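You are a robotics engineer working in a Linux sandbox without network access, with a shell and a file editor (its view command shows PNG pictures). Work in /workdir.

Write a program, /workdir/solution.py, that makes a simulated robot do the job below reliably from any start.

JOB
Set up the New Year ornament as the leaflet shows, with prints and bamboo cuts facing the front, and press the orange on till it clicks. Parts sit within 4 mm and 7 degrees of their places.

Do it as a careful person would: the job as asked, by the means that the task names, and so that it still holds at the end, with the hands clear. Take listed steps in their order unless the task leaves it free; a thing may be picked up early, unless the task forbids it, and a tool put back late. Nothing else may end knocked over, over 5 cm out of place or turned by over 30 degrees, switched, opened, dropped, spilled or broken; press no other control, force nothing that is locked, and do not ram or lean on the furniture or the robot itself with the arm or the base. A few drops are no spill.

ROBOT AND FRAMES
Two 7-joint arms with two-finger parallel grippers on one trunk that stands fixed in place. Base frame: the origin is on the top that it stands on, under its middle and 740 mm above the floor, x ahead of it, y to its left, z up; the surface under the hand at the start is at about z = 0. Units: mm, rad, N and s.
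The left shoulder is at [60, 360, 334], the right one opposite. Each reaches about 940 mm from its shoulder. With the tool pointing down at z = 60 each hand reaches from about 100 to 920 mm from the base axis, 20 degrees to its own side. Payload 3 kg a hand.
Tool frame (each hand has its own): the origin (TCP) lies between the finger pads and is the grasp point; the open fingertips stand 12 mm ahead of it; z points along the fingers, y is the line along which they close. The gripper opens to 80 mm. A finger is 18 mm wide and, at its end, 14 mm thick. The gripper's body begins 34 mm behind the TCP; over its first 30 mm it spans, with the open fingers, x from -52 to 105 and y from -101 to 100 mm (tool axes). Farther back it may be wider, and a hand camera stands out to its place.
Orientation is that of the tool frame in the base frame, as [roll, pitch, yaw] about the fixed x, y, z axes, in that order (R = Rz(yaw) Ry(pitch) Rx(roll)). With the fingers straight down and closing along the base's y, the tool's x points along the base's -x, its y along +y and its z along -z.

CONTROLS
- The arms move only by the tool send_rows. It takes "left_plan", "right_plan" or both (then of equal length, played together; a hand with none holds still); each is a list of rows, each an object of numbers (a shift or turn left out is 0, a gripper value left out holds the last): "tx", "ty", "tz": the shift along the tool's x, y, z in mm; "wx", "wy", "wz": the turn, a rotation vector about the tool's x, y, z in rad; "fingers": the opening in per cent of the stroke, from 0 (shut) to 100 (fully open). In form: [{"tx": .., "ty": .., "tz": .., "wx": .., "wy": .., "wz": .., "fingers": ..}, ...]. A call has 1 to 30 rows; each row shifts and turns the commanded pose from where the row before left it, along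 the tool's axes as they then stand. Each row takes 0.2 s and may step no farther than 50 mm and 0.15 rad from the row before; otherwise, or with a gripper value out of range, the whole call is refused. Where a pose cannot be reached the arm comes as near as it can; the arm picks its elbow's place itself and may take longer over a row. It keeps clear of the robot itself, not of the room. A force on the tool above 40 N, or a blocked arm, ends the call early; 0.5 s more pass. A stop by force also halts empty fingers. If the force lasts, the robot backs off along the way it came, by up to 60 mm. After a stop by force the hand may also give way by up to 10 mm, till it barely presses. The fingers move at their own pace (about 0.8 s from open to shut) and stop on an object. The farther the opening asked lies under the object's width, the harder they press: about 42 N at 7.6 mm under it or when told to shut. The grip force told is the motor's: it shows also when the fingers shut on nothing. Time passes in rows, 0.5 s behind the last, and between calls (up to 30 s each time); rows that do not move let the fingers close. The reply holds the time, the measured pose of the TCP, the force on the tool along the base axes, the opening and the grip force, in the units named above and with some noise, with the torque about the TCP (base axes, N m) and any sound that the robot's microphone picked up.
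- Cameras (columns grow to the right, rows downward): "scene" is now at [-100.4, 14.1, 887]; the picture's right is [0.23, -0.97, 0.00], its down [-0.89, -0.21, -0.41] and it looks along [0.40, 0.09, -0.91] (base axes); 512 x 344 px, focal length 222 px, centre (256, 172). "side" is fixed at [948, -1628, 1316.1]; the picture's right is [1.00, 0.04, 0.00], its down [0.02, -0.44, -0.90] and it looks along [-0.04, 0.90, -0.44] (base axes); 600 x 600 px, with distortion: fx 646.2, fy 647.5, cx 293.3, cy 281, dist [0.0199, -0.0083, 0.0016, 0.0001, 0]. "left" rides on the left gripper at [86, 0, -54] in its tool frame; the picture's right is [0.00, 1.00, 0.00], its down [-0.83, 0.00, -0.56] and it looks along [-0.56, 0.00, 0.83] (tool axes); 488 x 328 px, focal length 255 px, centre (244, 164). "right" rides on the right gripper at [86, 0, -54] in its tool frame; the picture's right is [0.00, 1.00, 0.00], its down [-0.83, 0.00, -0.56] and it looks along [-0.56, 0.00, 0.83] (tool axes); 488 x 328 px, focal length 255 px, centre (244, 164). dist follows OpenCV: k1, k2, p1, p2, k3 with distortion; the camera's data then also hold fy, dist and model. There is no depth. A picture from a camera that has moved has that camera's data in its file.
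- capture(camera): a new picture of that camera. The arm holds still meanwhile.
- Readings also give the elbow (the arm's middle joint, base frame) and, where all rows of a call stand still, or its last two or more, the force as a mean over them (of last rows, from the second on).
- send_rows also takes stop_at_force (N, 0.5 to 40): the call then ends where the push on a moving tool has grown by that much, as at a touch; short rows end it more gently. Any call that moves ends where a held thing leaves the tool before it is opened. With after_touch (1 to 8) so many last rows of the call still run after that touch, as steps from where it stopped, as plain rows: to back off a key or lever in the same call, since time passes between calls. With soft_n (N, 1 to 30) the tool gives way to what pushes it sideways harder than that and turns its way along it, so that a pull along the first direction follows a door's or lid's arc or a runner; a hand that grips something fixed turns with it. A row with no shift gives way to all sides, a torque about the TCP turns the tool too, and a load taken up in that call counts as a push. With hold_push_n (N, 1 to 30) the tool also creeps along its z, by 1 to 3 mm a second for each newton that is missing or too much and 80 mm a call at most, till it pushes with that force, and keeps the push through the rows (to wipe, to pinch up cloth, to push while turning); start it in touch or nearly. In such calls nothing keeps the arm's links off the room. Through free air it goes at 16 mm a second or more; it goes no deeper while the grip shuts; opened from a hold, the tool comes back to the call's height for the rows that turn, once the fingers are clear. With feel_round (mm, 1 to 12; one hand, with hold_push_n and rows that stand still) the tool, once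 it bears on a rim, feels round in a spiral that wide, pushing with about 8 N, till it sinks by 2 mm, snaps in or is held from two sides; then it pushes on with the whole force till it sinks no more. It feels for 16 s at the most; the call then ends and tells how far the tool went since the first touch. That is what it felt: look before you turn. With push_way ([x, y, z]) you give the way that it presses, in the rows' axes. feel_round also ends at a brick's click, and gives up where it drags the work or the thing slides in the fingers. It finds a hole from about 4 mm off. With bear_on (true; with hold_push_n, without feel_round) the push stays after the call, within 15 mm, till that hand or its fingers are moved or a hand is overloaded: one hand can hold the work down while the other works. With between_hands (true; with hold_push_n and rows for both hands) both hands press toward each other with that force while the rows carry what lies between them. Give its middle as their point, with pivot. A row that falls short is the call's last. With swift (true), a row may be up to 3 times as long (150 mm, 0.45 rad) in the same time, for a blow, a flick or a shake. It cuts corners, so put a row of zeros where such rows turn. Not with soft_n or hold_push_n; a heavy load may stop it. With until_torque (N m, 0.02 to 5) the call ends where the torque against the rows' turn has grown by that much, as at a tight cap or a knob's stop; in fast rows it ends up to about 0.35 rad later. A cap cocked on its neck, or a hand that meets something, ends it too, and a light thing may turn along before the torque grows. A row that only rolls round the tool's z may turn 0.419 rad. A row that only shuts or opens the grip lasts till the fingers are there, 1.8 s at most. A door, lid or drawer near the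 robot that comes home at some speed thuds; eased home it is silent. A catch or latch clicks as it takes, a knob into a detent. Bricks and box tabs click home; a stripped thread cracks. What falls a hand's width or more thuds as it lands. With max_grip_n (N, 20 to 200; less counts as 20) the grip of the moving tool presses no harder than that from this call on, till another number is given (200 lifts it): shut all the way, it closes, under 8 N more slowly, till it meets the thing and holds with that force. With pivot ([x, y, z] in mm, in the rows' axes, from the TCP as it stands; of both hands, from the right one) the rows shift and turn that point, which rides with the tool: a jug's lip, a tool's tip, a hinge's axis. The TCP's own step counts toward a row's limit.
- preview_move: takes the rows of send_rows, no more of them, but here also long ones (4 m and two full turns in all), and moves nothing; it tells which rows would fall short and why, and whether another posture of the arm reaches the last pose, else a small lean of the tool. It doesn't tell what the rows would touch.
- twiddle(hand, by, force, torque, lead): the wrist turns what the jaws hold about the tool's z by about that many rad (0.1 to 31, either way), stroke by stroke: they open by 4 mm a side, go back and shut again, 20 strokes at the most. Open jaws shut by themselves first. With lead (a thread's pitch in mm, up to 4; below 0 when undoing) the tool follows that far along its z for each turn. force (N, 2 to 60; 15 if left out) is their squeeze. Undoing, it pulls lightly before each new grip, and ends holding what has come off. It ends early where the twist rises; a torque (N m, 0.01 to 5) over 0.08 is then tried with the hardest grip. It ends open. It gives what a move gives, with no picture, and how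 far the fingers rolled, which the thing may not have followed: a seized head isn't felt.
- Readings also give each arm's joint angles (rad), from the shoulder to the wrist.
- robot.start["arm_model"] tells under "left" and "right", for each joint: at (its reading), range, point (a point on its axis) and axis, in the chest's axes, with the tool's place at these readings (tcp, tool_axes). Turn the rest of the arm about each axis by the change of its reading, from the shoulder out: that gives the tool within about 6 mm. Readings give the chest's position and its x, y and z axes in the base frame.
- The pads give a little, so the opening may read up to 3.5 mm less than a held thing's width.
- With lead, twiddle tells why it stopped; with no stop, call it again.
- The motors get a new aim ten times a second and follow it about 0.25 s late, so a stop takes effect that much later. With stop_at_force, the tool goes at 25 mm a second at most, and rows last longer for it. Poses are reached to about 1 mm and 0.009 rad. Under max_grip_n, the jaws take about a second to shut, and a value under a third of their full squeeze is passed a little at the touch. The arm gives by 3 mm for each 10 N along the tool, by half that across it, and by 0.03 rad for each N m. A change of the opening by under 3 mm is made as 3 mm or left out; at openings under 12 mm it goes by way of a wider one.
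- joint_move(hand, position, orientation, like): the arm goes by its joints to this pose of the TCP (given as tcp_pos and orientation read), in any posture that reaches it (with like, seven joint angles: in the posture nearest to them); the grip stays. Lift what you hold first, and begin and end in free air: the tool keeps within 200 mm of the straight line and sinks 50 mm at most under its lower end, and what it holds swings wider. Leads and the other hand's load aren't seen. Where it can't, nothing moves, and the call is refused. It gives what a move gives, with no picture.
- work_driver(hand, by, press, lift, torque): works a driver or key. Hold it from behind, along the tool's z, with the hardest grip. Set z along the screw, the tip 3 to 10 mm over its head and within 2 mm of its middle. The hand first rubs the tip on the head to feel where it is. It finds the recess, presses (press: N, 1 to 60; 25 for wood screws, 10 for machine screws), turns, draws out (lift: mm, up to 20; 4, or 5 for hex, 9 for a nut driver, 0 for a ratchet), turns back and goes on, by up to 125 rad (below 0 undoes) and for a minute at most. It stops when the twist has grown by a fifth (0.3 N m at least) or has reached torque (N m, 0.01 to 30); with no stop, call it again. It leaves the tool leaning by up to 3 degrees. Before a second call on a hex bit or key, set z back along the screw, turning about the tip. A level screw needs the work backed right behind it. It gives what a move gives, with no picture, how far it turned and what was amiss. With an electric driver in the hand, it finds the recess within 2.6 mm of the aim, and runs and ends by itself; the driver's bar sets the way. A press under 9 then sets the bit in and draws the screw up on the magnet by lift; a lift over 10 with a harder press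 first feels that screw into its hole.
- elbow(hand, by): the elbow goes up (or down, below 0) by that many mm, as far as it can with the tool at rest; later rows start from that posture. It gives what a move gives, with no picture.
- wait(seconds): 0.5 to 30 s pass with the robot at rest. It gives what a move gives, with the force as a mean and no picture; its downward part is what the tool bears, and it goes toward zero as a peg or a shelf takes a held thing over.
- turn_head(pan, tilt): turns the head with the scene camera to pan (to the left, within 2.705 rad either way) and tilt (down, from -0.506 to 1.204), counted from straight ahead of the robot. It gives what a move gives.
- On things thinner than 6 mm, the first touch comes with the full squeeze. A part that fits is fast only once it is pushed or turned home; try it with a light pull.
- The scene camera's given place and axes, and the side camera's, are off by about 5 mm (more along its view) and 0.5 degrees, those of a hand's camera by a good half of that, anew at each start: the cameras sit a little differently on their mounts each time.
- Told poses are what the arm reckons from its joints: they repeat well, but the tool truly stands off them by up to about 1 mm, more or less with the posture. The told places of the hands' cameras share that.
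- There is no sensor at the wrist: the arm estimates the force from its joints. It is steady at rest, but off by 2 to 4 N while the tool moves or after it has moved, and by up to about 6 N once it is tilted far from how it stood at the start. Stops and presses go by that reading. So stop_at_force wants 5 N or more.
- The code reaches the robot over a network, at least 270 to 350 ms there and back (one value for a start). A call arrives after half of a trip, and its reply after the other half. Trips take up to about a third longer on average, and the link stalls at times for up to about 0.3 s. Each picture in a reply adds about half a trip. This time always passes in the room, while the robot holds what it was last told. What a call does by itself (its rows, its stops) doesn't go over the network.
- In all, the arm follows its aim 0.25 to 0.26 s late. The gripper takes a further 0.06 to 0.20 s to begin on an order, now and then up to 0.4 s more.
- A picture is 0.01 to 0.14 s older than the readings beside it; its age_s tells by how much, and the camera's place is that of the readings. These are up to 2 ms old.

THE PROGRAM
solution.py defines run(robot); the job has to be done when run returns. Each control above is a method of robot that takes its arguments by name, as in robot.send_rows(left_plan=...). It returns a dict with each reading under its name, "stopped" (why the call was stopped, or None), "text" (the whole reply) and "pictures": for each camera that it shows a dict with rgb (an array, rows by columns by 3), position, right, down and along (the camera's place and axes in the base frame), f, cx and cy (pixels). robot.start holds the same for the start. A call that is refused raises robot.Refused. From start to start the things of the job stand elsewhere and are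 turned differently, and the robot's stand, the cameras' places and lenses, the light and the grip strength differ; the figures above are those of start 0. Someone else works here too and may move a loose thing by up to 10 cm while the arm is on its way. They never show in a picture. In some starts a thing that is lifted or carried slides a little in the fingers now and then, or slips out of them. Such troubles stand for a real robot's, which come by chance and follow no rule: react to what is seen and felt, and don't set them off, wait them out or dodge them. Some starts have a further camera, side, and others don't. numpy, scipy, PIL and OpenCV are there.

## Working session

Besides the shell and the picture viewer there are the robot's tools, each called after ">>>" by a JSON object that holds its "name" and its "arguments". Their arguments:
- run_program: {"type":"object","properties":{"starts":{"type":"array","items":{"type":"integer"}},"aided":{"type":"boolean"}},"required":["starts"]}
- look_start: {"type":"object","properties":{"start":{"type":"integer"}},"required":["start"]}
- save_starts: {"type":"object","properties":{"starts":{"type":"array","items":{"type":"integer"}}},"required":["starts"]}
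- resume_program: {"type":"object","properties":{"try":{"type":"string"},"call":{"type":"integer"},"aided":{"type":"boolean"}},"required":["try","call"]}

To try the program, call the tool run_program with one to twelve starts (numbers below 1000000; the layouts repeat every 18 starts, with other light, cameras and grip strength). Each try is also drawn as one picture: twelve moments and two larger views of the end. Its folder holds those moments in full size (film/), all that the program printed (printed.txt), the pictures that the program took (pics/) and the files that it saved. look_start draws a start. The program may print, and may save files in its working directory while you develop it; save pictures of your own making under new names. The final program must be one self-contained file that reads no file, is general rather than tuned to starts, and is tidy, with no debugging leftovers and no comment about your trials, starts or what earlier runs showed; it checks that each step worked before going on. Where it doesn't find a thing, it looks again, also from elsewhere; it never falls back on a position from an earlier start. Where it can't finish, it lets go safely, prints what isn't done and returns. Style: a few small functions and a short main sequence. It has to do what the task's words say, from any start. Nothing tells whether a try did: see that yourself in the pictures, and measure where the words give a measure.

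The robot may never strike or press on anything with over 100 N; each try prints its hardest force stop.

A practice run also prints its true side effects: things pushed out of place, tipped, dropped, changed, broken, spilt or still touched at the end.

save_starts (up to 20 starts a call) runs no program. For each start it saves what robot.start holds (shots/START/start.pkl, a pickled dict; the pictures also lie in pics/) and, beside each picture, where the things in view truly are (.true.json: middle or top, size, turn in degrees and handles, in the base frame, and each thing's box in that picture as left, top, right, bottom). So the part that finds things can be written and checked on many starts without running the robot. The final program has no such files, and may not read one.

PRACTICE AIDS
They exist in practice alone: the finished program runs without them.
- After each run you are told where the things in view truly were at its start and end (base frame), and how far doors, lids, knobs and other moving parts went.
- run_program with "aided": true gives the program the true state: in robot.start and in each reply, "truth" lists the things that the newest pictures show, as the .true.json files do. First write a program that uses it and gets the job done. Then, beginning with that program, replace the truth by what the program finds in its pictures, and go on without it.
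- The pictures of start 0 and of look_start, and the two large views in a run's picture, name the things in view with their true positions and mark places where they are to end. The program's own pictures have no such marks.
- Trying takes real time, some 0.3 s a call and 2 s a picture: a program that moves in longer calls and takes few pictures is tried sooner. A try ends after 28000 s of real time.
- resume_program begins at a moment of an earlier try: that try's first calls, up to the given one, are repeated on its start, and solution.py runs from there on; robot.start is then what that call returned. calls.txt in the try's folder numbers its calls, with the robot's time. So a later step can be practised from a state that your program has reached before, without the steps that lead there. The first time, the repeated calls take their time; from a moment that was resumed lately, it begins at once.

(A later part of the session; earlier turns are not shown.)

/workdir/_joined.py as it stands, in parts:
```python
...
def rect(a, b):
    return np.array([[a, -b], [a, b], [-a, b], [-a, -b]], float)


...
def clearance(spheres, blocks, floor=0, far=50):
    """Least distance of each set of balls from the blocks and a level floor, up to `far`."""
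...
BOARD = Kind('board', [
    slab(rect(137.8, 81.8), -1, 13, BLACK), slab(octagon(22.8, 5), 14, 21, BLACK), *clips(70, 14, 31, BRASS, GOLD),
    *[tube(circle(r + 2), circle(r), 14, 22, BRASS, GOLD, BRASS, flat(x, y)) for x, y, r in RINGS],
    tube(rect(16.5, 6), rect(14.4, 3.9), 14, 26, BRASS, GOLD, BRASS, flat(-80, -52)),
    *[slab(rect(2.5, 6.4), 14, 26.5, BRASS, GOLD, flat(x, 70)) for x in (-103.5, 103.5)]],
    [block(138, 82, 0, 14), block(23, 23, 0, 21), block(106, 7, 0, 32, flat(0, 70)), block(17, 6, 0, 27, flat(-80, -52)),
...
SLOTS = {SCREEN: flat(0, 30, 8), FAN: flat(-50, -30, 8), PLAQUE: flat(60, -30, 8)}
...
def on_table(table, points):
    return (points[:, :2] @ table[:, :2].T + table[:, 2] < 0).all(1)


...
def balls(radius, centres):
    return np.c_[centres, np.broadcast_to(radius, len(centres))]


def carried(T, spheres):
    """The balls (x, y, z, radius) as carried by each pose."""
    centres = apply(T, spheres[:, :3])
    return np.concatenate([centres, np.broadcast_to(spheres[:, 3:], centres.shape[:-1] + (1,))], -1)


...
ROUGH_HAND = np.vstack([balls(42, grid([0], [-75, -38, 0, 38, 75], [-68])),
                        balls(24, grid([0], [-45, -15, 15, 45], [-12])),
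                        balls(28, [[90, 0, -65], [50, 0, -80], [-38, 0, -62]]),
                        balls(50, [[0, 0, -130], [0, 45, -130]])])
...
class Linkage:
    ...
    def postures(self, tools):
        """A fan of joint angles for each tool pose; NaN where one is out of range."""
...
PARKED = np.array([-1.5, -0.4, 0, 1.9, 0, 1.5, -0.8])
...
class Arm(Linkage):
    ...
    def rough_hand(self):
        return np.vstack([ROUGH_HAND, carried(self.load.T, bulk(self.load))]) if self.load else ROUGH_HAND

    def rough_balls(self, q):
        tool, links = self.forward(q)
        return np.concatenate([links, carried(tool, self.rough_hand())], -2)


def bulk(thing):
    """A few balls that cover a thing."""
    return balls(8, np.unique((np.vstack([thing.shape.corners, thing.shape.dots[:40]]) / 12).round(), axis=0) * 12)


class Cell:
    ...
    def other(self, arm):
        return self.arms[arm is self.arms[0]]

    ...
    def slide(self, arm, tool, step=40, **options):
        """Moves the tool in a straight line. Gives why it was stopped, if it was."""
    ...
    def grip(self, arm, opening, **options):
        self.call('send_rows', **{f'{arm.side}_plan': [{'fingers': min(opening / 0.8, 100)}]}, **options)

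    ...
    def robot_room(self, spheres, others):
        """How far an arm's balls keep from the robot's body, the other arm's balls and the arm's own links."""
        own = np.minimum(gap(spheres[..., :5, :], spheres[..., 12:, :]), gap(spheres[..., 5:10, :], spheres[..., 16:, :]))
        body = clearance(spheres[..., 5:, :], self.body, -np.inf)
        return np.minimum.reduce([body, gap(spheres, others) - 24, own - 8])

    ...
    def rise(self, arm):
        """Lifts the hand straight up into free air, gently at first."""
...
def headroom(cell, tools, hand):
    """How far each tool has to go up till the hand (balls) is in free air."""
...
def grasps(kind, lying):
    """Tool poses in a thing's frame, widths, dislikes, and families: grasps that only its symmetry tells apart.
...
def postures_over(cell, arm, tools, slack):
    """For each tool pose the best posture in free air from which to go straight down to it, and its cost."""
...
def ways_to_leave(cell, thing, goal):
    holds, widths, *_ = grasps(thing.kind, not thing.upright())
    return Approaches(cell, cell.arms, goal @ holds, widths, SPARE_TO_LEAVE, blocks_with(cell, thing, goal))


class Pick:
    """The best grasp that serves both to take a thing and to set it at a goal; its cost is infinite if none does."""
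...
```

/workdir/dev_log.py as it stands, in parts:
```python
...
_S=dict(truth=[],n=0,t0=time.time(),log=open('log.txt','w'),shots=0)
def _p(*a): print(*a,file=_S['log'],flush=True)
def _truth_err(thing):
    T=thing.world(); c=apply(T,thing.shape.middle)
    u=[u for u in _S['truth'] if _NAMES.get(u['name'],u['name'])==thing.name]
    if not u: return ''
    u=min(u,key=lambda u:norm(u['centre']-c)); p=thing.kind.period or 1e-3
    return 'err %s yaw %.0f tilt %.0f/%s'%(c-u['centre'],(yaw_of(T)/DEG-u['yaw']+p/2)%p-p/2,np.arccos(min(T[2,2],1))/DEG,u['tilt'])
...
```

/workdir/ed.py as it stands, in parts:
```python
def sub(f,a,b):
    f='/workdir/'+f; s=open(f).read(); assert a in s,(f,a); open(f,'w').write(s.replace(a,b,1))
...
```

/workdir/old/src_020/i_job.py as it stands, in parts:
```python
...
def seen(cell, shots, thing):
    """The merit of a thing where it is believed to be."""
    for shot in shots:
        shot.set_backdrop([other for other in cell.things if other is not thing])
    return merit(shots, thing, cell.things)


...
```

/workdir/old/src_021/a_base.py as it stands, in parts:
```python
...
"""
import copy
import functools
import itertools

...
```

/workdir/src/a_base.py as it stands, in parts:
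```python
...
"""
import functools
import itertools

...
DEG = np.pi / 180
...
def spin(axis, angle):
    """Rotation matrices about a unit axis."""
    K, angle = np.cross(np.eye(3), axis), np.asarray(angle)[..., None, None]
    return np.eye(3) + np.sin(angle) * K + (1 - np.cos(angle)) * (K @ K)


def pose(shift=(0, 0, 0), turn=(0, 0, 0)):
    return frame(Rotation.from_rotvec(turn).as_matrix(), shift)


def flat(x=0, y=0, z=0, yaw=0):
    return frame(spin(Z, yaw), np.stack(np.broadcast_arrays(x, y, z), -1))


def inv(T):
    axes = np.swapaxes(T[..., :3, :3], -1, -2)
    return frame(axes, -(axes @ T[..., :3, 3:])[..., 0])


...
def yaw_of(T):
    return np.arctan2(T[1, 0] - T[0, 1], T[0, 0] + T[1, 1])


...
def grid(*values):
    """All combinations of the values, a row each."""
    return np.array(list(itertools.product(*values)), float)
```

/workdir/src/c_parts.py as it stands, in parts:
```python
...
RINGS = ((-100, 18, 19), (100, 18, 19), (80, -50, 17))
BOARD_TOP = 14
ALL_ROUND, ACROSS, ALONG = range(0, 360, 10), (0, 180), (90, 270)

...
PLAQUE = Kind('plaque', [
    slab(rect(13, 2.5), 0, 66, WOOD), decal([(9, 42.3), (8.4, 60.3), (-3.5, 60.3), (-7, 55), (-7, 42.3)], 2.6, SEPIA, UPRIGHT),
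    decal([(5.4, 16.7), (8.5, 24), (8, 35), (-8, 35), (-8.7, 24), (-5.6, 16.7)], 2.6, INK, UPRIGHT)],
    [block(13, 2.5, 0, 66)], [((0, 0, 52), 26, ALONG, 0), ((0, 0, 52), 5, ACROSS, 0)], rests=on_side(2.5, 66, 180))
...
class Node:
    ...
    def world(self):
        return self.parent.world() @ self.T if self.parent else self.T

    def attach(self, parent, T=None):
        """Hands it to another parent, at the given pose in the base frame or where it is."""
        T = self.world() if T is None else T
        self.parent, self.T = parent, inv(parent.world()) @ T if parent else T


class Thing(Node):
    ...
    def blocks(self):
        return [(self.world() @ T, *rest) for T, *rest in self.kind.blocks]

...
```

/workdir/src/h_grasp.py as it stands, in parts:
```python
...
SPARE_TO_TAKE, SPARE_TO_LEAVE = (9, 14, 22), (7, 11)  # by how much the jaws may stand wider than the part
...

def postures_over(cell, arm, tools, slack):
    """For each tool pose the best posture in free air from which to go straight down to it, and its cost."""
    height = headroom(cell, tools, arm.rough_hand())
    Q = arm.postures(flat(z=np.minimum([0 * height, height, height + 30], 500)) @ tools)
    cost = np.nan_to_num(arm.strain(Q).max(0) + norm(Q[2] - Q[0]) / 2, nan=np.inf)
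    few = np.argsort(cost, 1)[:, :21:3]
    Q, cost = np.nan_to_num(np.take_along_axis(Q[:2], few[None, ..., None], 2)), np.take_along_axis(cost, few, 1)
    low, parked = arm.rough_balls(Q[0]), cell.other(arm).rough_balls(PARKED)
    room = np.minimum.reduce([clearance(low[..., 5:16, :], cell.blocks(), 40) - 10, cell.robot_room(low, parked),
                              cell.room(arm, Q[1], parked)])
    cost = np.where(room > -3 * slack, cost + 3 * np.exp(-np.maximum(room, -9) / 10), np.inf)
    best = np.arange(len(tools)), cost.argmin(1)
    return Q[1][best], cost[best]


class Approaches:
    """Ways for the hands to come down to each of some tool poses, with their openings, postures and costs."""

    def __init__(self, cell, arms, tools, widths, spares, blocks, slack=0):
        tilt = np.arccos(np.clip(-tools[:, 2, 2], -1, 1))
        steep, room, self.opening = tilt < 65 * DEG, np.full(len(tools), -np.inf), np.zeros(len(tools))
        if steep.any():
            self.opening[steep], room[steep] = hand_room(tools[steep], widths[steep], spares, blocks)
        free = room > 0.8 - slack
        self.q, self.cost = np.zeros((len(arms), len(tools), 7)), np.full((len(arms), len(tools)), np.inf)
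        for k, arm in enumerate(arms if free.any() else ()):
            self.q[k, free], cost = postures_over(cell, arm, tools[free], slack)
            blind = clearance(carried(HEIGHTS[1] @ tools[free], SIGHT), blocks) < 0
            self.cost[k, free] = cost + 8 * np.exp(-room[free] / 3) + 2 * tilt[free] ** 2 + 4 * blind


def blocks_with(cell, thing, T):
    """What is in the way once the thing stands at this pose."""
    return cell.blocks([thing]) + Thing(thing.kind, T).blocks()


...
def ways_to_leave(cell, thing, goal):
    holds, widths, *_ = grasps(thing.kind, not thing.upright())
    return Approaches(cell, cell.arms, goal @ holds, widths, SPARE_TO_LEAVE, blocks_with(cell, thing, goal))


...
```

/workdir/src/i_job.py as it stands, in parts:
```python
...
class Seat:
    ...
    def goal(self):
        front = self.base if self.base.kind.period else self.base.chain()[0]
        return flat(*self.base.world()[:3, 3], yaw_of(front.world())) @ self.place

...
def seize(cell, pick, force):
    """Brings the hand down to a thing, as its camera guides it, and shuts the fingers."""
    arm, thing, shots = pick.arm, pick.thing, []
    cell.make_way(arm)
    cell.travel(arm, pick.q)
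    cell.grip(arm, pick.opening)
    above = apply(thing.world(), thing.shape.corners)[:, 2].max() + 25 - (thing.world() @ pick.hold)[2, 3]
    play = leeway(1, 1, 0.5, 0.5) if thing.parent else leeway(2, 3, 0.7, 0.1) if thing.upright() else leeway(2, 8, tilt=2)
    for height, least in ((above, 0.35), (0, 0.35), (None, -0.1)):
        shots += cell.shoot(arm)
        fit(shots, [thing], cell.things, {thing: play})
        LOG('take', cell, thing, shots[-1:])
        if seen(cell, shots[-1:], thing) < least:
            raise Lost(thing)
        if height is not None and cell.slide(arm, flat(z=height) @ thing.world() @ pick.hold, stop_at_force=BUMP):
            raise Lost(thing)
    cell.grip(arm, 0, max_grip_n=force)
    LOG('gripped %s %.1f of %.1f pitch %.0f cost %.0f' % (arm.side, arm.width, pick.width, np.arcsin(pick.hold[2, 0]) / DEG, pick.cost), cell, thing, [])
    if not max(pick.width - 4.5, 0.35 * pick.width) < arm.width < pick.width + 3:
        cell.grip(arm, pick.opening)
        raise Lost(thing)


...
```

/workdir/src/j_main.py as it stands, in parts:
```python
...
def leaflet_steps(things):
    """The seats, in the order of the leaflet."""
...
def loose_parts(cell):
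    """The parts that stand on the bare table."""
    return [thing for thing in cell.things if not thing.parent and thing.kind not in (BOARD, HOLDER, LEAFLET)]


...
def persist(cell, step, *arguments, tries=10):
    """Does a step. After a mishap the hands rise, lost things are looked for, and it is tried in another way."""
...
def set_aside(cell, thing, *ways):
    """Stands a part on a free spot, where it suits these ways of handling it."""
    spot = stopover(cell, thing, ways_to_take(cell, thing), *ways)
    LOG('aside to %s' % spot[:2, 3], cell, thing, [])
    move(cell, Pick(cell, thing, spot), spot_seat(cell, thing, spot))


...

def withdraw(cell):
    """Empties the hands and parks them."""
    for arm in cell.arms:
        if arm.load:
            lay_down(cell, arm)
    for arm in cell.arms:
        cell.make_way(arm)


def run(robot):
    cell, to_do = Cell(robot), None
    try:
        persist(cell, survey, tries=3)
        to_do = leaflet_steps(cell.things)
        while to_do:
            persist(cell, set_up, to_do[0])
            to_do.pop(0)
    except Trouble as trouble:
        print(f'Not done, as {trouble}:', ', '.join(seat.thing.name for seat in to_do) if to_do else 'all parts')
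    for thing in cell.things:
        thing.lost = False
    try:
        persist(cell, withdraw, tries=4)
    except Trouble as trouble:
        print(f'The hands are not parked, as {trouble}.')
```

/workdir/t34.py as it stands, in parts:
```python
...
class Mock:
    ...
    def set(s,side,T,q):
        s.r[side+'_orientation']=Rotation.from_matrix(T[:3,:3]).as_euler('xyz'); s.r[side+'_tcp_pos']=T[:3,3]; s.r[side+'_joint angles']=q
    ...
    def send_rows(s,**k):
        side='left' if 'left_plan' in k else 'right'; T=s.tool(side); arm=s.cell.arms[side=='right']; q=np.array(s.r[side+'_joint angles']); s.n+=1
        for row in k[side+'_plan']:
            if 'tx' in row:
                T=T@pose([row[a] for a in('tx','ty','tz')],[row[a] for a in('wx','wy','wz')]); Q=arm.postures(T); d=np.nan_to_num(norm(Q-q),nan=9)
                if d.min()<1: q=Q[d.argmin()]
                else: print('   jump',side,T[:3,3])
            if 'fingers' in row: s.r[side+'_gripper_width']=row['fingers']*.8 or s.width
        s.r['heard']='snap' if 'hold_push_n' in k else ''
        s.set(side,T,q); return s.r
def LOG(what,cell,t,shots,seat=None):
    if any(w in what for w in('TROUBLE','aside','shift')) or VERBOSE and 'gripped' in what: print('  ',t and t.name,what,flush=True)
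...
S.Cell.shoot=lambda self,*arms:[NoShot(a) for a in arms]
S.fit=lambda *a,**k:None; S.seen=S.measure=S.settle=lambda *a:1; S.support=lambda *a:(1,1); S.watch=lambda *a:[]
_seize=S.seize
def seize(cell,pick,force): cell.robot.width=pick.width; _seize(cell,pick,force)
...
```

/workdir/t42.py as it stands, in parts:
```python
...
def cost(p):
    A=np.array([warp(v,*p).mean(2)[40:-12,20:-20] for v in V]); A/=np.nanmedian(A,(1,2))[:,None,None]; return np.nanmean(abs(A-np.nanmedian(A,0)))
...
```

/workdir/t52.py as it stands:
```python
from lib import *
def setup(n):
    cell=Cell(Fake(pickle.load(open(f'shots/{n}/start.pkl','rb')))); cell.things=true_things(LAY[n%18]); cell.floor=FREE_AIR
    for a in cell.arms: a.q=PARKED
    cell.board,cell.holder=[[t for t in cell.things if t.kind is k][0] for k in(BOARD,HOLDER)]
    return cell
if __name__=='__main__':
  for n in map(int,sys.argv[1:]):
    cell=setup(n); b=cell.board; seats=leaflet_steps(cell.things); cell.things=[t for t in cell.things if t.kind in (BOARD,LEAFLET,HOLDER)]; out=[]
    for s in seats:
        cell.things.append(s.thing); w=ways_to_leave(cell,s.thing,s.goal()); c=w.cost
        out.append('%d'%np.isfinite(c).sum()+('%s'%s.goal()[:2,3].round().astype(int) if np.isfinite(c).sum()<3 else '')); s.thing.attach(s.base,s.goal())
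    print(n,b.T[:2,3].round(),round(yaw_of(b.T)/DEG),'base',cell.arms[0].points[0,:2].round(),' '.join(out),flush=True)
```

View /workdir/runs/022_start7/pics/000_side.png

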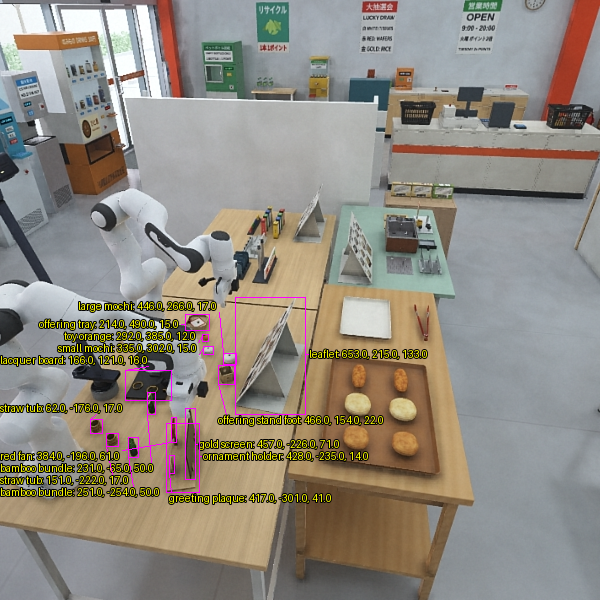

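View /workdir/runs/022_start7/pics/000_scene.png

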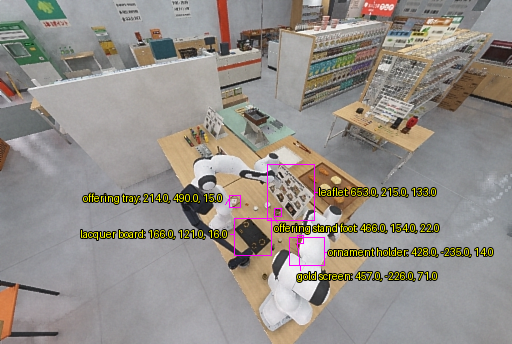

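```bash
cd /workdir && cat ed.py && python - <<'EOF'
from ed import *
sub('src/a_base.py','import functools\n','import copy\nimport functools\n')
sub('src/j_main.py','''def withdraw(cell):''','''def cramped(cell, T, needed):
    """Whether the hands would have too few ways to set some part, were the board at this pose."""
    trial = copy.copy(cell)
    trial.things = [Thing(thing.kind, T if thing is cell.board else thing.world()) for thing in cell.things]
    seats = leaflet_steps(trial.things)
    for seat in seats:
        seat.thing.attach(seat.base, seat.goal())
    for seat in reversed(seats):
        if np.isfinite(ways_to_leave(trial, seat.thing, seat.goal()).cost).sum() < needed:
            return True
        trial.things.remove(seat.thing)
    return False


def board_shifts(cell):
    """Poses to which the board can be slid, the nearest first, each with the loose parts that are in the way."""
    board, share, options = cell.board, np.linspace(0, 1, 8), []
    rim = balls(4, np.linspace(BOARD_CORNERS, np.roll(BOARD_CORNERS, 1, 0), 16).reshape(-1, 3))
    for distance, heading, turn in grid((25, 44, 80, 110, 140), range(0, 360, 30), (0, -12, 12, -25, 25)):
        way = flat(*np.outer(spin(Z, heading * DEG) @ X * distance, share)) @ board.T @ flat(yaw=share * turn * DEG)
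        swept = carried(way, rim)
        met = [thing for thing in cell.things if thing is not board and nears(swept, thing.blocks())]
        if set(met) <= set(loose_parts(cell)) and not nears(swept, cell.body) and on_table(cell.table, swept[-1]).all():
            options.append((distance + abs(turn) / 2 + 20 * len(met), way[-1], met))
    return [option[1:] for option in sorted(options, key=lambda option: option[0])]


def nears(swept, blocks):
    """Whether moving balls come too near to the blocks, and nearer than they were at first."""
    room = clearance(swept, blocks, -np.inf)
    return room.min() < min(8, room[0])


def slide_board(cell, pick, T):
    """Slides the empty board by its boss."""
    arm, board = pick.arm, cell.board
    seize(cell, pick, 60)
    board.lost = True
    cell.slide(arm, T @ inv(board.T) @ arm.aim, step=6, stop_at_force=25)
    LOG('shift from %s %.0f to %s %.0f force %s' % (board.T[:2, 3], yaw_of(board.T) / DEG, T[:2, 3], yaw_of(T) / DEG, arm.force), cell, None, None)
    board.T = T
    cell.grip(arm, pick.opening)
    cell.rise(arm)


def make_room(cell):
    """Where the board stands so that the hands could not fill it, slides it by as little as will do."""
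    if not cramped(cell, cell.board.T, 3):
        return
    for T, met in board_shifts(cell):
        if not cramped(cell, T, 5) and (pick := Pick(cell, cell.board, T)).cost < np.inf:
            if not met:
                return slide_board(cell, pick, T)
            set_aside(cell, met[0])
            return make_room(cell)


def withdraw(cell):''')
sub('src/j_main.py','''        to_do = leaflet_steps(cell.things)
''','''        to_do = leaflet_steps(cell.things)
        persist(cell, make_room, tries=5)
''')
sub('src/c_parts.py','BOARD_TOP = 14\n','BOARD_TOP, BOARD_CORNERS = 14, np.c_[rect(138, 82), [8] * 4]\n')
sub('src/i_job.py','''    for height, least in ((above, 0.35), (0, 0.35), (None, -0.1)):
''','''    plain = 0.35 * (thing.kind is not PLAQUE)  # from behind, the plaque hardly shows against the wood
    for height, least in ((above, plain), (0, plain), (None, 0)):
''')
sub('src/i_job.py','if seen(cell, shots[-1:], thing) < least:','if seen(cell, shots[-1:], thing) < least - 0.1:')
sub('dev_log.py',"def _truth_err(thing):","""import builtins
def print(*a,**k):
    builtins.print(*a,file=_S['log'],flush=True)
    if not str(a[0]).startswith('Trying'): builtins.print(*a)
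def _truth_err(thing):""")
sub('dev_log.py',"def _p(*a): print(*a,file=_S['log'],flush=True)","def _p(*a): builtins.print(*a,file=_S['log'],flush=True)")
EOF
python build.py dev_log.py; head -30 lib.py; export OMP_NUM_THREADS=1 OPENBLAS_NUM_THREADS=1; (timeout 560 python t34.py 0 3 5 12 > o1.txt 2>&1 &  timeout 560 python t34.py 11 14 15 7 > o2.txt 2>&1; wait); cat o1.txt o2.txt
```

```text
def sub(f,a,b):
    f='/workdir/'+f; s=open(f).read(); assert a in s,(f,a); open(f,'w').write(s.replace(a,b,1))
def between(f,a,b,new):
    """replaces from the start of a up to the start of b (None: the end)"""
    f='/workdir/'+f; s=open(f).read(); i=s.index(a); j=len(s) if b is None else s.index(b,i+1); open(f,'w').write(s[:i]+new+s[j:])
"""offline helpers: rebuilds a Cell and Shots from a survey.pkl"""
import pickle,glob,time,sys,numpy as np,cv2
src=''.join(open(f).read()+'\n' for f in sorted(glob.glob('/workdir/src/*.py')))
import os
open('/workdir/_joined%d.tmp'%os.getpid(),'w').write(src); os.replace('/workdir/_joined%d.tmp'%os.getpid(),'/workdir/_joined.py')
from _joined import *
import _joined as S
S.LOG=lambda *a:None
from mont import mont
np.set_printoptions(precision=2,suppress=True,linewidth=170)
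KINDS={'lacquer board':BOARD,'offering stand foot':FOOT,'offering tray':TRAY,'large mochi':LARGE,'small mochi':SMALL,'straw tub':TUB,'bamboo bundle':BAMBOO,'sake barrel':BARREL,'gold screen':SCREEN,'red fan':FAN,'greeting plaque':PLAQUE,'toy orange':FRUIT,'leaflet':LEAFLET,'ornament holder':HOLDER}
class Fake:
    def __init__(s,start): s.start=start
def true_things(truth):
    return [Thing(KINDS[t['name']],flat(*t['centre'][:2],t['foot_top_z'][0],t['yaw']*DEG)) for t in truth if t['name'] in KINDS]
def load(path):
    D=pickle.load(open(path,'rb')); cell=Cell(Fake(D['start'])); shots=[]
    for r in D['raw']:
        arm=cell.arms[r['side']=='right']; arm.stance=Node(r['tool']); s=Shot(arm,r['pic'],r['balls'],cell.table); s.raw=r['pic']['rgb']; shots.append(s)
    learn_table(cell,shots[:8])
    for s in shots[8:]: s.balance(); s.table=cell.table
    return cell,shots,D
def draw(shot,things,allthings=None,k=2,img=None):
    im=cv2.resize(np.clip(shot.image if img is None else img,0,255).astype(np.uint8),None,fx=k,fy=k,interpolation=cv2.INTER_CUBIC)
    for t in things:
        p,w,st=shot.outline(t,allthings or things)
        if len(p):
            for u in (shot.project(t,p,w)[1]+.5)*k: im[int(u[1]),int(u[0])]=(0,255,255)
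    return im
SURVEYS=sorted(glob.glob('/workdir/runs/*/survey.pkl'))
layout 0
   None shift from [237. 103.] 134 to [249.5   81.35] 122 force [0. 0. 0.]
Traceback (most recent call last):
  File "/workdir/t34.py", line 56, in <module>
    try: S.run(robot)
         ~~~~~^^^^^^^
  File "/workdir/_joined.py", line 1769, in run
    persist(cell, set_up, to_do[0])
    ~~~~~~~^^^^^^^^^^^^^^^^^^^^^^^^
  File "/workdir/_joined.py", line 1625, in persist
    find_again(cell, thing)
    ~~~~~~~~~~^^^^^^^^^^^^^
  File "/workdir/_joined.py", line 1166, in find_again
    thing.attach(None, find(cell, two_views(cell, thing, (350, 420)), guises, others, near))
                       ~~~~^^^^^^^^^^^^^^^^^^^^^^^^^^^^^^^^^^^^^^^^^^^^^^^^^^^^^^^^^^^^^^^^
  File "/workdir/_joined.py", line 1099, in find
    score, T = locate(shots, kinds, things, area) if shots else (0, None)
               ~~~~~~^^^^^^^^^^^^^^^^^^^^^^^^^^^^
  File "/workdir/_joined.py", line 1082, in locate
    shot.set_backdrop(things)
    ^^^^^^^^^^^^^^^^^
AttributeError: 'NoShot' object has no attribute 'set_backdrop'
   17 moves, 30 s
layout 3
   None shift from [419.  36.] 2 to [397.35  48.5 ] 2 force [0. 0. 0.]
Traceback (most recent call last):
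  File "/workdir/t34.py", line 56, in <module>
    try: S.run(robot)
         ~~~~~^^^^^^^
  File "/workdir/_joined.py", line 1769, in run
    persist(cell, set_up, to_do[0])
    ~~~~~~~^^^^^^^^^^^^^^^^^^^^^^^^
  File "/workdir/_joined.py", line 1625, in persist
    find_again(cell, thing)
    ~~~~~~~~~~^^^^^^^^^^^^^
  File "/workdir/_joined.py", line 1166, in find_again
    thing.attach(None, find(cell, two_views(cell, thing, (350, 420)), guises, others, near))
                       ~~~~^^^^^^^^^^^^^^^^^^^^^^^^^^^^^^^^^^^^^^^^^^^^^^^^^^^^^^^^^^^^^^^^
  File "/workdir/_joined.py", line 1099, in find
    score, T = locate(shots, kinds, things, area) if shots else (0, None)
               ~~~~~~^^^^^^^^^^^^^^^^^^^^^^^^^^^^
  File "/workdir/_joined.py", line 1082, in locate
    shot.set_backdrop(things)
    ^^^^^^^^^^^^^^^^^
AttributeError: 'NoShot' object has no attribute 'set_backdrop'
   17 moves, 10 s
layout 5
   barrel aside to [400. 240.]
   410 moves, 56 s
layout 12
   None shift from [254. -71.] -6 to [292.11 -49.  ] -18 force [0. 0. 0.]
Traceback (most recent call last):
  File "/workdir/t34.py", line 56, in <module>
    try: S.run(robot)
         ~~~~~^^^^^^^
  File "/workdir/_joined.py", line 1769, in run
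    persist(cell, set_up, to_do[0])
    ~~~~~~~^^^^^^^^^^^^^^^^^^^^^^^^
  File "/workdir/_joined.py", line 1625, in persist
    find_again(cell, thing)
    ~~~~~~~~~~^^^^^^^^^^^^^
  File "/workdir/_joined.py", line 1166, in find_again
    thing.attach(None, find(cell, two_views(cell, thing, (350, 420)), guises, others, near))
                       ~~~~^^^^^^^^^^^^^^^^^^^^^^^^^^^^^^^^^^^^^^^^^^^^^^^^^^^^^^^^^^^^^^^^
  File "/workdir/_joined.py", line 1099, in find
    score, T = locate(shots, kinds, things, area) if shots else (0, None)
               ~~~~~~^^^^^^^^^^^^^^^^^^^^^^^^^^^^
  File "/workdir/_joined.py", line 1082, in locate
    shot.set_backdrop(things)
    ^^^^^^^^^^^^^^^^^
AttributeError: 'NoShot' object has no attribute 'set_backdrop'
   17 moves, 66 s
layout 11
   None shift from [240. 138.] -171 to [265. 138.] -146 force [0. 0. 0.]
Traceback (most recent call last):
  File "/workdir/t34.py", line 56, in <module>
    try: S.run(robot)
         ~~~~~^^^^^^^
  File "/workdir/_joined.py", line 1769, in run
    persist(cell, set_up, to_do[0])
    ~~~~~~~^^^^^^^^^^^^^^^^^^^^^^^^
  File "/workdir/_joined.py", line 1625, in persist
    find_again(cell, thing)
    ~~~~~~~~~~^^^^^^^^^^^^^
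  File "/workdir/_joined.py", line 1166, in find_again
    thing.attach(None, find(cell, two_views(cell, thing, (350, 420)), guises, others, near))
                       ~~~~^^^^^^^^^^^^^^^^^^^^^^^^^^^^^^^^^^^^^^^^^^^^^^^^^^^^^^^^^^^^^^^^
  File "/workdir/_joined.py", line 1099, in find
    score, T = locate(shots, kinds, things, area) if shots else (0, None)
               ~~~~~~^^^^^^^^^^^^^^^^^^^^^^^^^^^^
  File "/workdir/_joined.py", line 1082, in locate
    shot.set_backdrop(things)
    ^^^^^^^^^^^^^^^^^
AttributeError: 'NoShot' object has no attribute 'set_backdrop'
   17 moves, 31 s
layout 14
   bamboo aside to [240.  80.]
   bamboo aside to [440. 240.]
   jump right [ 181.99 -543.97   61.  ]
   jump right [ 182.   -543.95   30.02]
   jump right [ 182.   -543.96   36.32]
   jump right [ 181.99 -543.98   42.52]
   jump right [ 181.99 -543.99   48.82]
   jump right [ 182.   -543.91   55.  ]
   jump right [ 419.98 -431.99  171.94]
   None TROUBLE the hand has no room to set the plaque there
Trying again, as the hand has no room to set the plaque there.
   jump right [ 419.98 -431.99  171.94]
   None TROUBLE the hand has no room to set the plaque there
Trying again, as the hand has no room to set the plaque there.
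   jump right [ 419.98 -431.99  171.94]
   None TROUBLE the hand has no room to set the plaque there
Trying again, as the hand has no room to set the plaque there.
   jump right [ 419.98 -431.99  171.94]
   jump right [ 419.88 -432.2    99.95]
   jump right [ 419.94 -432.21   84.01]
   jump right [ 419.91 -432.21   82.93]
   jump right [ 419.94 -432.21   81.66]
   jump right [ 419.85 -432.2    80.46]
   jump right [ 419.88 -432.2    79.2 ]
   jump right [ 419.92 -432.21   77.93]
   jump right [ 419.95 -432.21   76.67]
   jump right [ 419.86 -432.2    75.46]
   jump right [ 419.89 -432.2    74.2 ]
   jump right [ 419.93 -432.21   72.93]
   jump right [ 419.93 -432.21   71.76]
   jump right [ 419.87 -432.2    70.46]
   jump right [ 419.9  -432.21   69.2 ]
   jump right [ 419.94 -432.21   67.94]
   jump right [ 419.94 -432.21   66.76]
   jump right [ 419.88 -432.2    65.47]
   jump right [ 419.91 -432.21   64.2 ]
   jump right [ 419.95 -432.21   62.94]
   jump right [ 419.95 -432.21   61.77]
   jump right [ 419.89 -432.2    60.47]
   jump right [ 419.84 -432.2    66.73]
   jump right [ 419.93 -432.21   72.93]
   jump right [ 419.88 -432.2    79.2 ]
   jump right [ 419.93 -432.21   85.49]
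   None TROUBLE the hand has no room to set the plaque there
Trying again, as the hand has no room to set the plaque there.
   None TROUBLE the hand has no room to set the plaque there
Trying again, as the hand has no room to set the plaque there.
   None TROUBLE the hand has no room to set the plaque there
Trying again, as the hand has no room to set the plaque there.
   None TROUBLE the hand has no room to set the plaque there
Trying again, as the hand has no room to set the plaque there.
   None TROUBLE the hand has no room to set the plaque there
Trying again, as the hand has no room to set the plaque there.
   None TROUBLE the hand has no room to set the plaque there
Trying again, as the hand has no room to set the plaque there.
   jump right [ 419.95 -432.28  136.03]
   jump right [ 419.96 -432.28  100.01]
   jump right [ 419.93 -432.27   84.06]
   jump right [ 419.95 -432.28   83.03]
   jump right [ 419.98 -432.28   81.77]
   jump right [ 419.93 -432.27   80.47]
   jump right [ 419.91 -432.27   79.31]
   jump right [ 419.94 -432.27   78.05]
   jump right [ 419.97 -432.28   76.8 ]
   jump right [ 419.91 -432.27   75.5 ]
   jump right [ 419.94 -432.27   74.24]
   jump right [ 419.97 -432.28   72.99]
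   jump right [ 419.95 -432.28   71.83]
   jump right [ 419.9  -432.27   70.52]
   jump right [ 419.93 -432.27   69.27]
   jump right [ 419.96 -432.28   68.02]
   jump right [ 419.99 -432.28   66.77]
   jump right [ 419.88 -432.27   65.55]
   jump right [ 419.91 -432.27   64.3 ]
   jump right [ 419.94 -432.27   63.04]
   jump right [ 419.97 -432.28   61.79]
   jump right [ 419.92 -432.27   60.49]
   jump right [ 419.9  -432.27   66.72]
   jump right [ 419.89 -432.27   72.94]
   jump right [ 419.96 -432.28   79.22]
   jump right [ 419.89 -432.27   85.53]
   jump right [ 419.9  -432.27  105.51]
   jump right [ 419.95 -432.27  125.63]
   None TROUBLE the hand has no room to set the plaque there
Not done, as the hand has no room to set the plaque there: plaque
   561 moves, 85 s
layout 15
   356 moves, 35 s
layout 7
   None shift from [166. 121.] -84 to [276. 121.] -84 force [0. 0. 0.]
Traceback (most recent call last):
  File "/workdir/t34.py", line 56, in <module>
    try: S.run(robot)
         ~~~~~^^^^^^^
  File "/workdir/_joined.py", line 1769, in run
    persist(cell, set_up, to_do[0])
    ~~~~~~~^^^^^^^^^^^^^^^^^^^^^^^^
  File "/workdir/_joined.py", line 1625, in persist
    find_again(cell, thing)
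    ~~~~~~~~~~^^^^^^^^^^^^^
  File "/workdir/_joined.py", line 1166, in find_again
    thing.attach(None, find(cell, two_views(cell, thing, (350, 420)), guises, others, near))
                       ~~~~^^^^^^^^^^^^^^^^^^^^^^^^^^^^^^^^^^^^^^^^^^^^^^^^^^^^^^^^^^^^^^^^
  File "/workdir/_joined.py", line 1099, in find
    score, T = locate(shots, kinds, things, area) if shots else (0, None)
               ~~~~~~^^^^^^^^^^^^^^^^^^^^^^^^^^^^
  File "/workdir/_joined.py", line 1082, in locate
    shot.set_backdrop(things)
    ^^^^^^^^^^^^^^^^^
AttributeError: 'NoShot' object has no attribute 'set_backdrop'
   18 moves, 10 s
```

```bash
cd /workdir && python - <<'EOF'
from ed import *
sub('t34.py',"S.fit=lambda","S.find_again=lambda *a:None; S.fit=lambda")
sub('t34.py',"else: print('   jump',side,T[:3,3])","elif not s.n==getattr(s,'told',0) and '-j' in sys.argv: s.told=s.n; print('   jump',side,T[:3,3])")
EOF
cat > t54.py <<'EOF'
from t52 import *
cell=setup(14); seats=leaflet_steps(cell.things)
for t in cell.things:
    if t.kind in SLOTS: t.attach(cell.holder)
for s in seats[:-1]: s.thing.attach(s.base,s.goal())
s=seats[-1]; print(s.goal()[:3,3],s.thing.world()[:3,3])
p=Pick(cell,s.thing,s.goal()); print(p.arm.side,p.cost,p.hold,p.q)
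holds=grasps(PLAQUE,False)[0]
for k in range(len(holds)):
    if np.isfinite(p.leaving.cost[:,k]).any() or np.isfinite(p.taking.cost[:,k]).any(): print(k,holds[k][:3,2],p.taking.cost[:,k],p.leaving.cost[:,k])
arm=p.arm; s.thing.parent=arm.slip; s.thing.T=inv(p.hold); arm.load=s.thing; arm.span=p.width
tools=(s.goal()@p.hold)[None]
h=headroom(cell,tools,arm.rough_hand()); print(h,headroom(cell,tools,ROUGH_HAND))
for z in (0,h[0],h[0]+30):
    Q=arm.postures(flat(z=z)@tools)[0]; ok=np.isfinite(Q).all(1); print(z,np.flatnonzero(ok))
print(postures_over(cell,arm,tools,1.5))
Q=arm.postures(tools)[0]; Q=Q[np.isfinite(Q).all(1)]; low=arm.rough_balls(Q); parked=cell.other(arm).rough_balls(PARKED)
print(clearance(low[...,5:16,:],cell.blocks(),40)-10,cell.robot_room(low,parked))
EOF
python t54.py
```

```text
[ 285.02 -183.63   14.  ] [ 420. -432.    8.]
right 12.342578190531228 [[-0.   -1.    0.    0.  ]
 [-0.94  0.    0.34  0.  ]
 [-0.34  0.   -0.94 52.  ]
 [ 0.    0.    0.    1.  ]] [ 1.75  1.35 -1.49  2.88  1.91  1.16 -1.08]
0 [ 0.  0. -1.] [ inf 3.75] [inf inf]
1 [-0.   -0.17 -0.98] [ inf 3.38] [inf inf]
2 [-0.   -0.34 -0.94] [ inf 3.32] [inf inf]
3 [-0.   -0.5  -0.87] [ inf 3.08] [inf inf]
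4 [-0.   -0.64 -0.77] [ inf 3.41] [inf inf]
5 [-0.   -0.77 -0.64] [ inf 3.92] [inf inf]
6 [-0.   -0.87 -0.5 ] [inf 4.9] [inf inf]
31 [ 0.    0.77 -0.64] [inf inf] [ 6.84 11.34]
32 [ 0.    0.64 -0.77] [ inf 6.17] [5.86 8.58]
33 [ 0.    0.5  -0.87] [ inf 4.97] [5.39 7.84]
34 [ 0.    0.34 -0.94] [ inf 4.75] [5.1  7.59]
35 [ 0.    0.17 -0.98] [ inf 4.98] [ 6.31 10.37]
36 [ 0.  0. -1.] [ inf 3.82] [inf inf]
37 [ 0.    0.17 -0.98] [ inf 5.08] [6.1  9.77]
38 [ 0.    0.34 -0.94] [ inf 5.19] [4.92 7.45]
39 [ 0.    0.5  -0.87] [ inf 4.94] [5.22 7.74]
40 [ 0.    0.64 -0.77] [ inf 6.07] [5.74 8.07]
41 [ 0.    0.77 -0.64] [inf inf] [inf 8.7]
42 [ 0.    0.87 -0.5 ] [inf inf] [  inf 10.17]
67 [-0.   -0.77 -0.64] [ inf 4.82] [inf inf]
68 [-0.   -0.64 -0.77] [ inf 3.68] [inf inf]
69 [-0.   -0.5  -0.87] [ inf 3.39] [inf inf]
70 [-0.   -0.34 -0.94] [ inf 3.38] [inf inf]
71 [-0.   -0.17 -0.98] [ inf 3.41] [inf inf]
72 [ 0.  0. -1.] [ inf 3.74] [inf inf]
73 [-0.17  0.   -0.98] [ inf 3.88] [inf inf]
74 [-0.34  0.   -0.94] [ inf 4.14] [inf inf]
75 [-0.5   0.   -0.87] [ inf 4.26] [inf inf]
76 [-0.64  0.   -0.77] [ inf 4.49] [inf inf]
77 [-0.77  0.   -0.64] [ inf 4.76] [inf inf]
78 [-0.87  0.   -0.5 ] [inf 5.6] [inf inf]
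105 [ 0.5   0.   -0.87] [3.47 4.05] [inf inf]
106 [ 0.34  0.   -0.94] [inf 3.8] [inf inf]
107 [ 0.17  0.   -0.98] [ inf 3.71] [inf inf]
108 [ 0.  0. -1.] [ inf 3.79] [inf inf]
109 [ 0.17 -0.   -0.98] [ inf 3.73] [inf inf]
110 [ 0.34 -0.   -0.94] [inf 3.8] [inf inf]
111 [ 0.5  -0.   -0.87] [ inf 4.01] [inf inf]
112 [ 0.64 -0.   -0.77] [4.95 4.38] [inf inf]
113 [ 0.77 -0.   -0.64] [4.69 4.9 ] [inf inf]
114 [ 0.87 -0.   -0.5 ] [5.64 5.55] [inf inf]
139 [-0.77  0.   -0.64] [ inf 5.62] [inf inf]
140 [-0.64  0.   -0.77] [ inf 4.44] [inf inf]
141 [-0.5   0.   -0.87] [ inf 3.99] [inf inf]
142 [-0.34  0.   -0.94] [ inf 3.73] [inf inf]
143 [-0.17  0.   -0.98] [ inf 3.71] [inf inf]
[106.] [58.72]
0 [  0   1   4   5   8   9  12  13  16  17  20  21  24  25  36  37  38  39  40  41  42  43 108 109 110 111 112 113 114 115 121 122 123 124 125 128 129 132 133 136 137 140
 141 144 145 148 149 152 153 156 157 160 161 164 165]
105.99999999999999 [164 165 168 169]
136.0 []
(array([[0., 0., 0., 0., 0., 0., 0.]]), array([inf]))
[40. 40. 40. 40. 40. 40. 40. 40. 40. 40. 40. 40. 40. 40. 40. 40. 40. 40. 40. 40. 40. 40. 40. 40. 40. 40. 40. 40. 40. 40. 40. 40. 40. 40. 40. 40. 40. 40. 40. 40. 40. 40.
 40. 40. 40. 40. 40. 40. 40. 40. 40. 40. 40. 40. 40.] [50.   50.   50.   50.   50.   50.   50.   50.   50.   50.   50.   50.   50.   50.   50.   50.   50.   50.    2.37  2.29 47.91 47.92 -5.19 -5.19 11.15 11.21  8.25  8.31
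 17.41 17.47 32.87 32.8  32.86 40.68 40.75 50.   50.   50.   50.   50.   50.   50.   50.   50.   50.   50.   50.   50.   50.   50.   50.   50.   50.   50.   50.  ]
```

```bash
cd /workdir && python - <<'EOF'
from ed import *
sub('src/h_grasp.py','def postures_over(cell, arm, tools, slack):','def postures_over(cell, arm, tools, lift, slack):')
sub('src/h_grasp.py','''    height = headroom(cell, tools, arm.rough_hand())
    Q = arm.postures(flat(z=np.minimum([0 * height, height, height + 30], 500)) @ tools)''','''    height = np.maximum(headroom(cell, tools, arm.rough_hand()), lift)
    Q = arm.postures(flat(z=np.minimum([0 * height, height, height + 30 * (not slack)], 500)) @ tools)''')
sub('src/h_grasp.py','''    """Ways for the hands to come down to each of some tool poses, with their openings, postures and costs."""

    def __init__(self, cell, arms, tools, widths, spares, blocks, slack=0):''','''    """Ways for the hands to come down to each of some tool poses, with their openings, postures and costs.

    They come from at least `lift` higher up; `slack` eases the margins."""

    def __init__(self, cell, arms, tools, widths, spares, blocks, lift=0, slack=0):''')
sub('src/h_grasp.py','postures_over(cell, arm, tools[free], slack)','postures_over(cell, arm, tools[free], lift, slack)')
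sub('src/h_grasp.py','''    return Approaches(cell, cell.arms, goal @ holds, widths, SPARE_TO_LEAVE, blocks_with(cell, thing, goal))''','''    lift = headroom(cell, goal[None], bulk(thing)) * (thing.kind is not BOARD)
    return Approaches(cell, cell.arms, goal @ holds, widths, SPARE_TO_LEAVE, blocks_with(cell, thing, goal), lift)''')
sub('src/j_main.py','''        if np.isfinite(ways_to_leave(trial, seat.thing, seat.goal()).cost).sum() < needed:
            return True
        trial.things.remove(seat.thing)
''','''        trial.things.remove(seat.thing)
        if np.isfinite(ways_to_leave(trial, seat.thing, seat.goal()).cost).sum() < needed:
            return True
''')
EOF
export OMP_NUM_THREADS=1 OPENBLAS_NUM_THREADS=1; (timeout 570 python t34.py 0 3 12 1 2 4 6 8 > o1.txt 2>&1 &  timeout 570 python t34.py 11 14 7 9 10 13 16 17 > o2.txt 2>&1; wait); cat o1.txt o2.txt
```

```text
layout 0
   None shift from [237. 103.] 134 to [262. 103.] 159 force [0. 0. 0.]
   bamboo aside to [440. 400.]
Trying another view, as no clear way.
   462 moves, 112 s
layout 3
   None shift from [419.  36.] 2 to [397.35  48.5 ] 2 force [0. 0. 0.]
   355 moves, 44 s
layout 12
   None shift from [254. -71.] -6 to [292.11 -49.  ] -18 force [0. 0. 0.]
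Trying another view, as no clear way.
   None TROUBLE the hand has no room to set the bamboo there
Trying again, as the hand has no room to set the bamboo there.
   bamboo aside to [360. 160.]
   424 moves, 129 s
layout 1
   348 moves, 36 s
layout 2
Trying another view, as no clear way.
Trying another view, as no clear way.
   371 moves, 53 s
layout 4
Trying another view, as no clear way.
Trying another view, as no clear way.
   352 moves, 52 s
layout 6
Trying another view, as no clear way.
Trying another view, as no clear way.
   357 moves, 56 s
layout 8
   359 moves, 37 s
layout 11
   None shift from [240. 138.] -171 to [265. 138.] -146 force [0. 0. 0.]
Trying another view, as no clear way.
   barrel aside to [600. -80.]
   387 moves, 87 s
layout 14
   bamboo aside to [240.  80.]
Trying another view, as no clear way.
Trying another view, as no clear way.
   bamboo aside to [440. 240.]
   None TROUBLE the hand has no room to set the bamboo there
Trying again, as the hand has no room to set the bamboo there.
   None TROUBLE the hand has no room to set the bamboo there
Trying again, as the hand has no room to set the bamboo there.
Trying another view, as no clear way.
Trying another view, as no clear way.
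Trying another view, as no clear way.
Trying another view, as no clear way.
   447 moves, 99 s
layout 7
   None shift from [166. 121.] -84 to [276. 121.] -84 force [0. 0. 0.]
   None TROUBLE no clear way
Trying again, as no clear way.
   None TROUBLE no clear way
Trying again, as no clear way.
   None TROUBLE no clear way
Trying again, as no clear way.
   None TROUBLE no clear way
Trying again, as no clear way.
   None TROUBLE no clear way
Trying again, as no clear way.
   None TROUBLE no clear way
Trying again, as no clear way.
   None TROUBLE no clear way
Trying again, as no clear way.
Trying another view, as no clear way.
   None TROUBLE no clear way
Trying again, as no clear way.
Trying another view, as no clear way.
Trying another view, as no clear way.
Trying another view, as no clear way.
Trying another view, as no clear way.
   473 moves, 178 s
layout 9
   338 moves, 36 s
layout 10
   348 moves, 41 s
layout 13
Trying another view, as no clear way.
   350 moves, 49 s
layout 16
   382 moves, 46 s
layout 17
```

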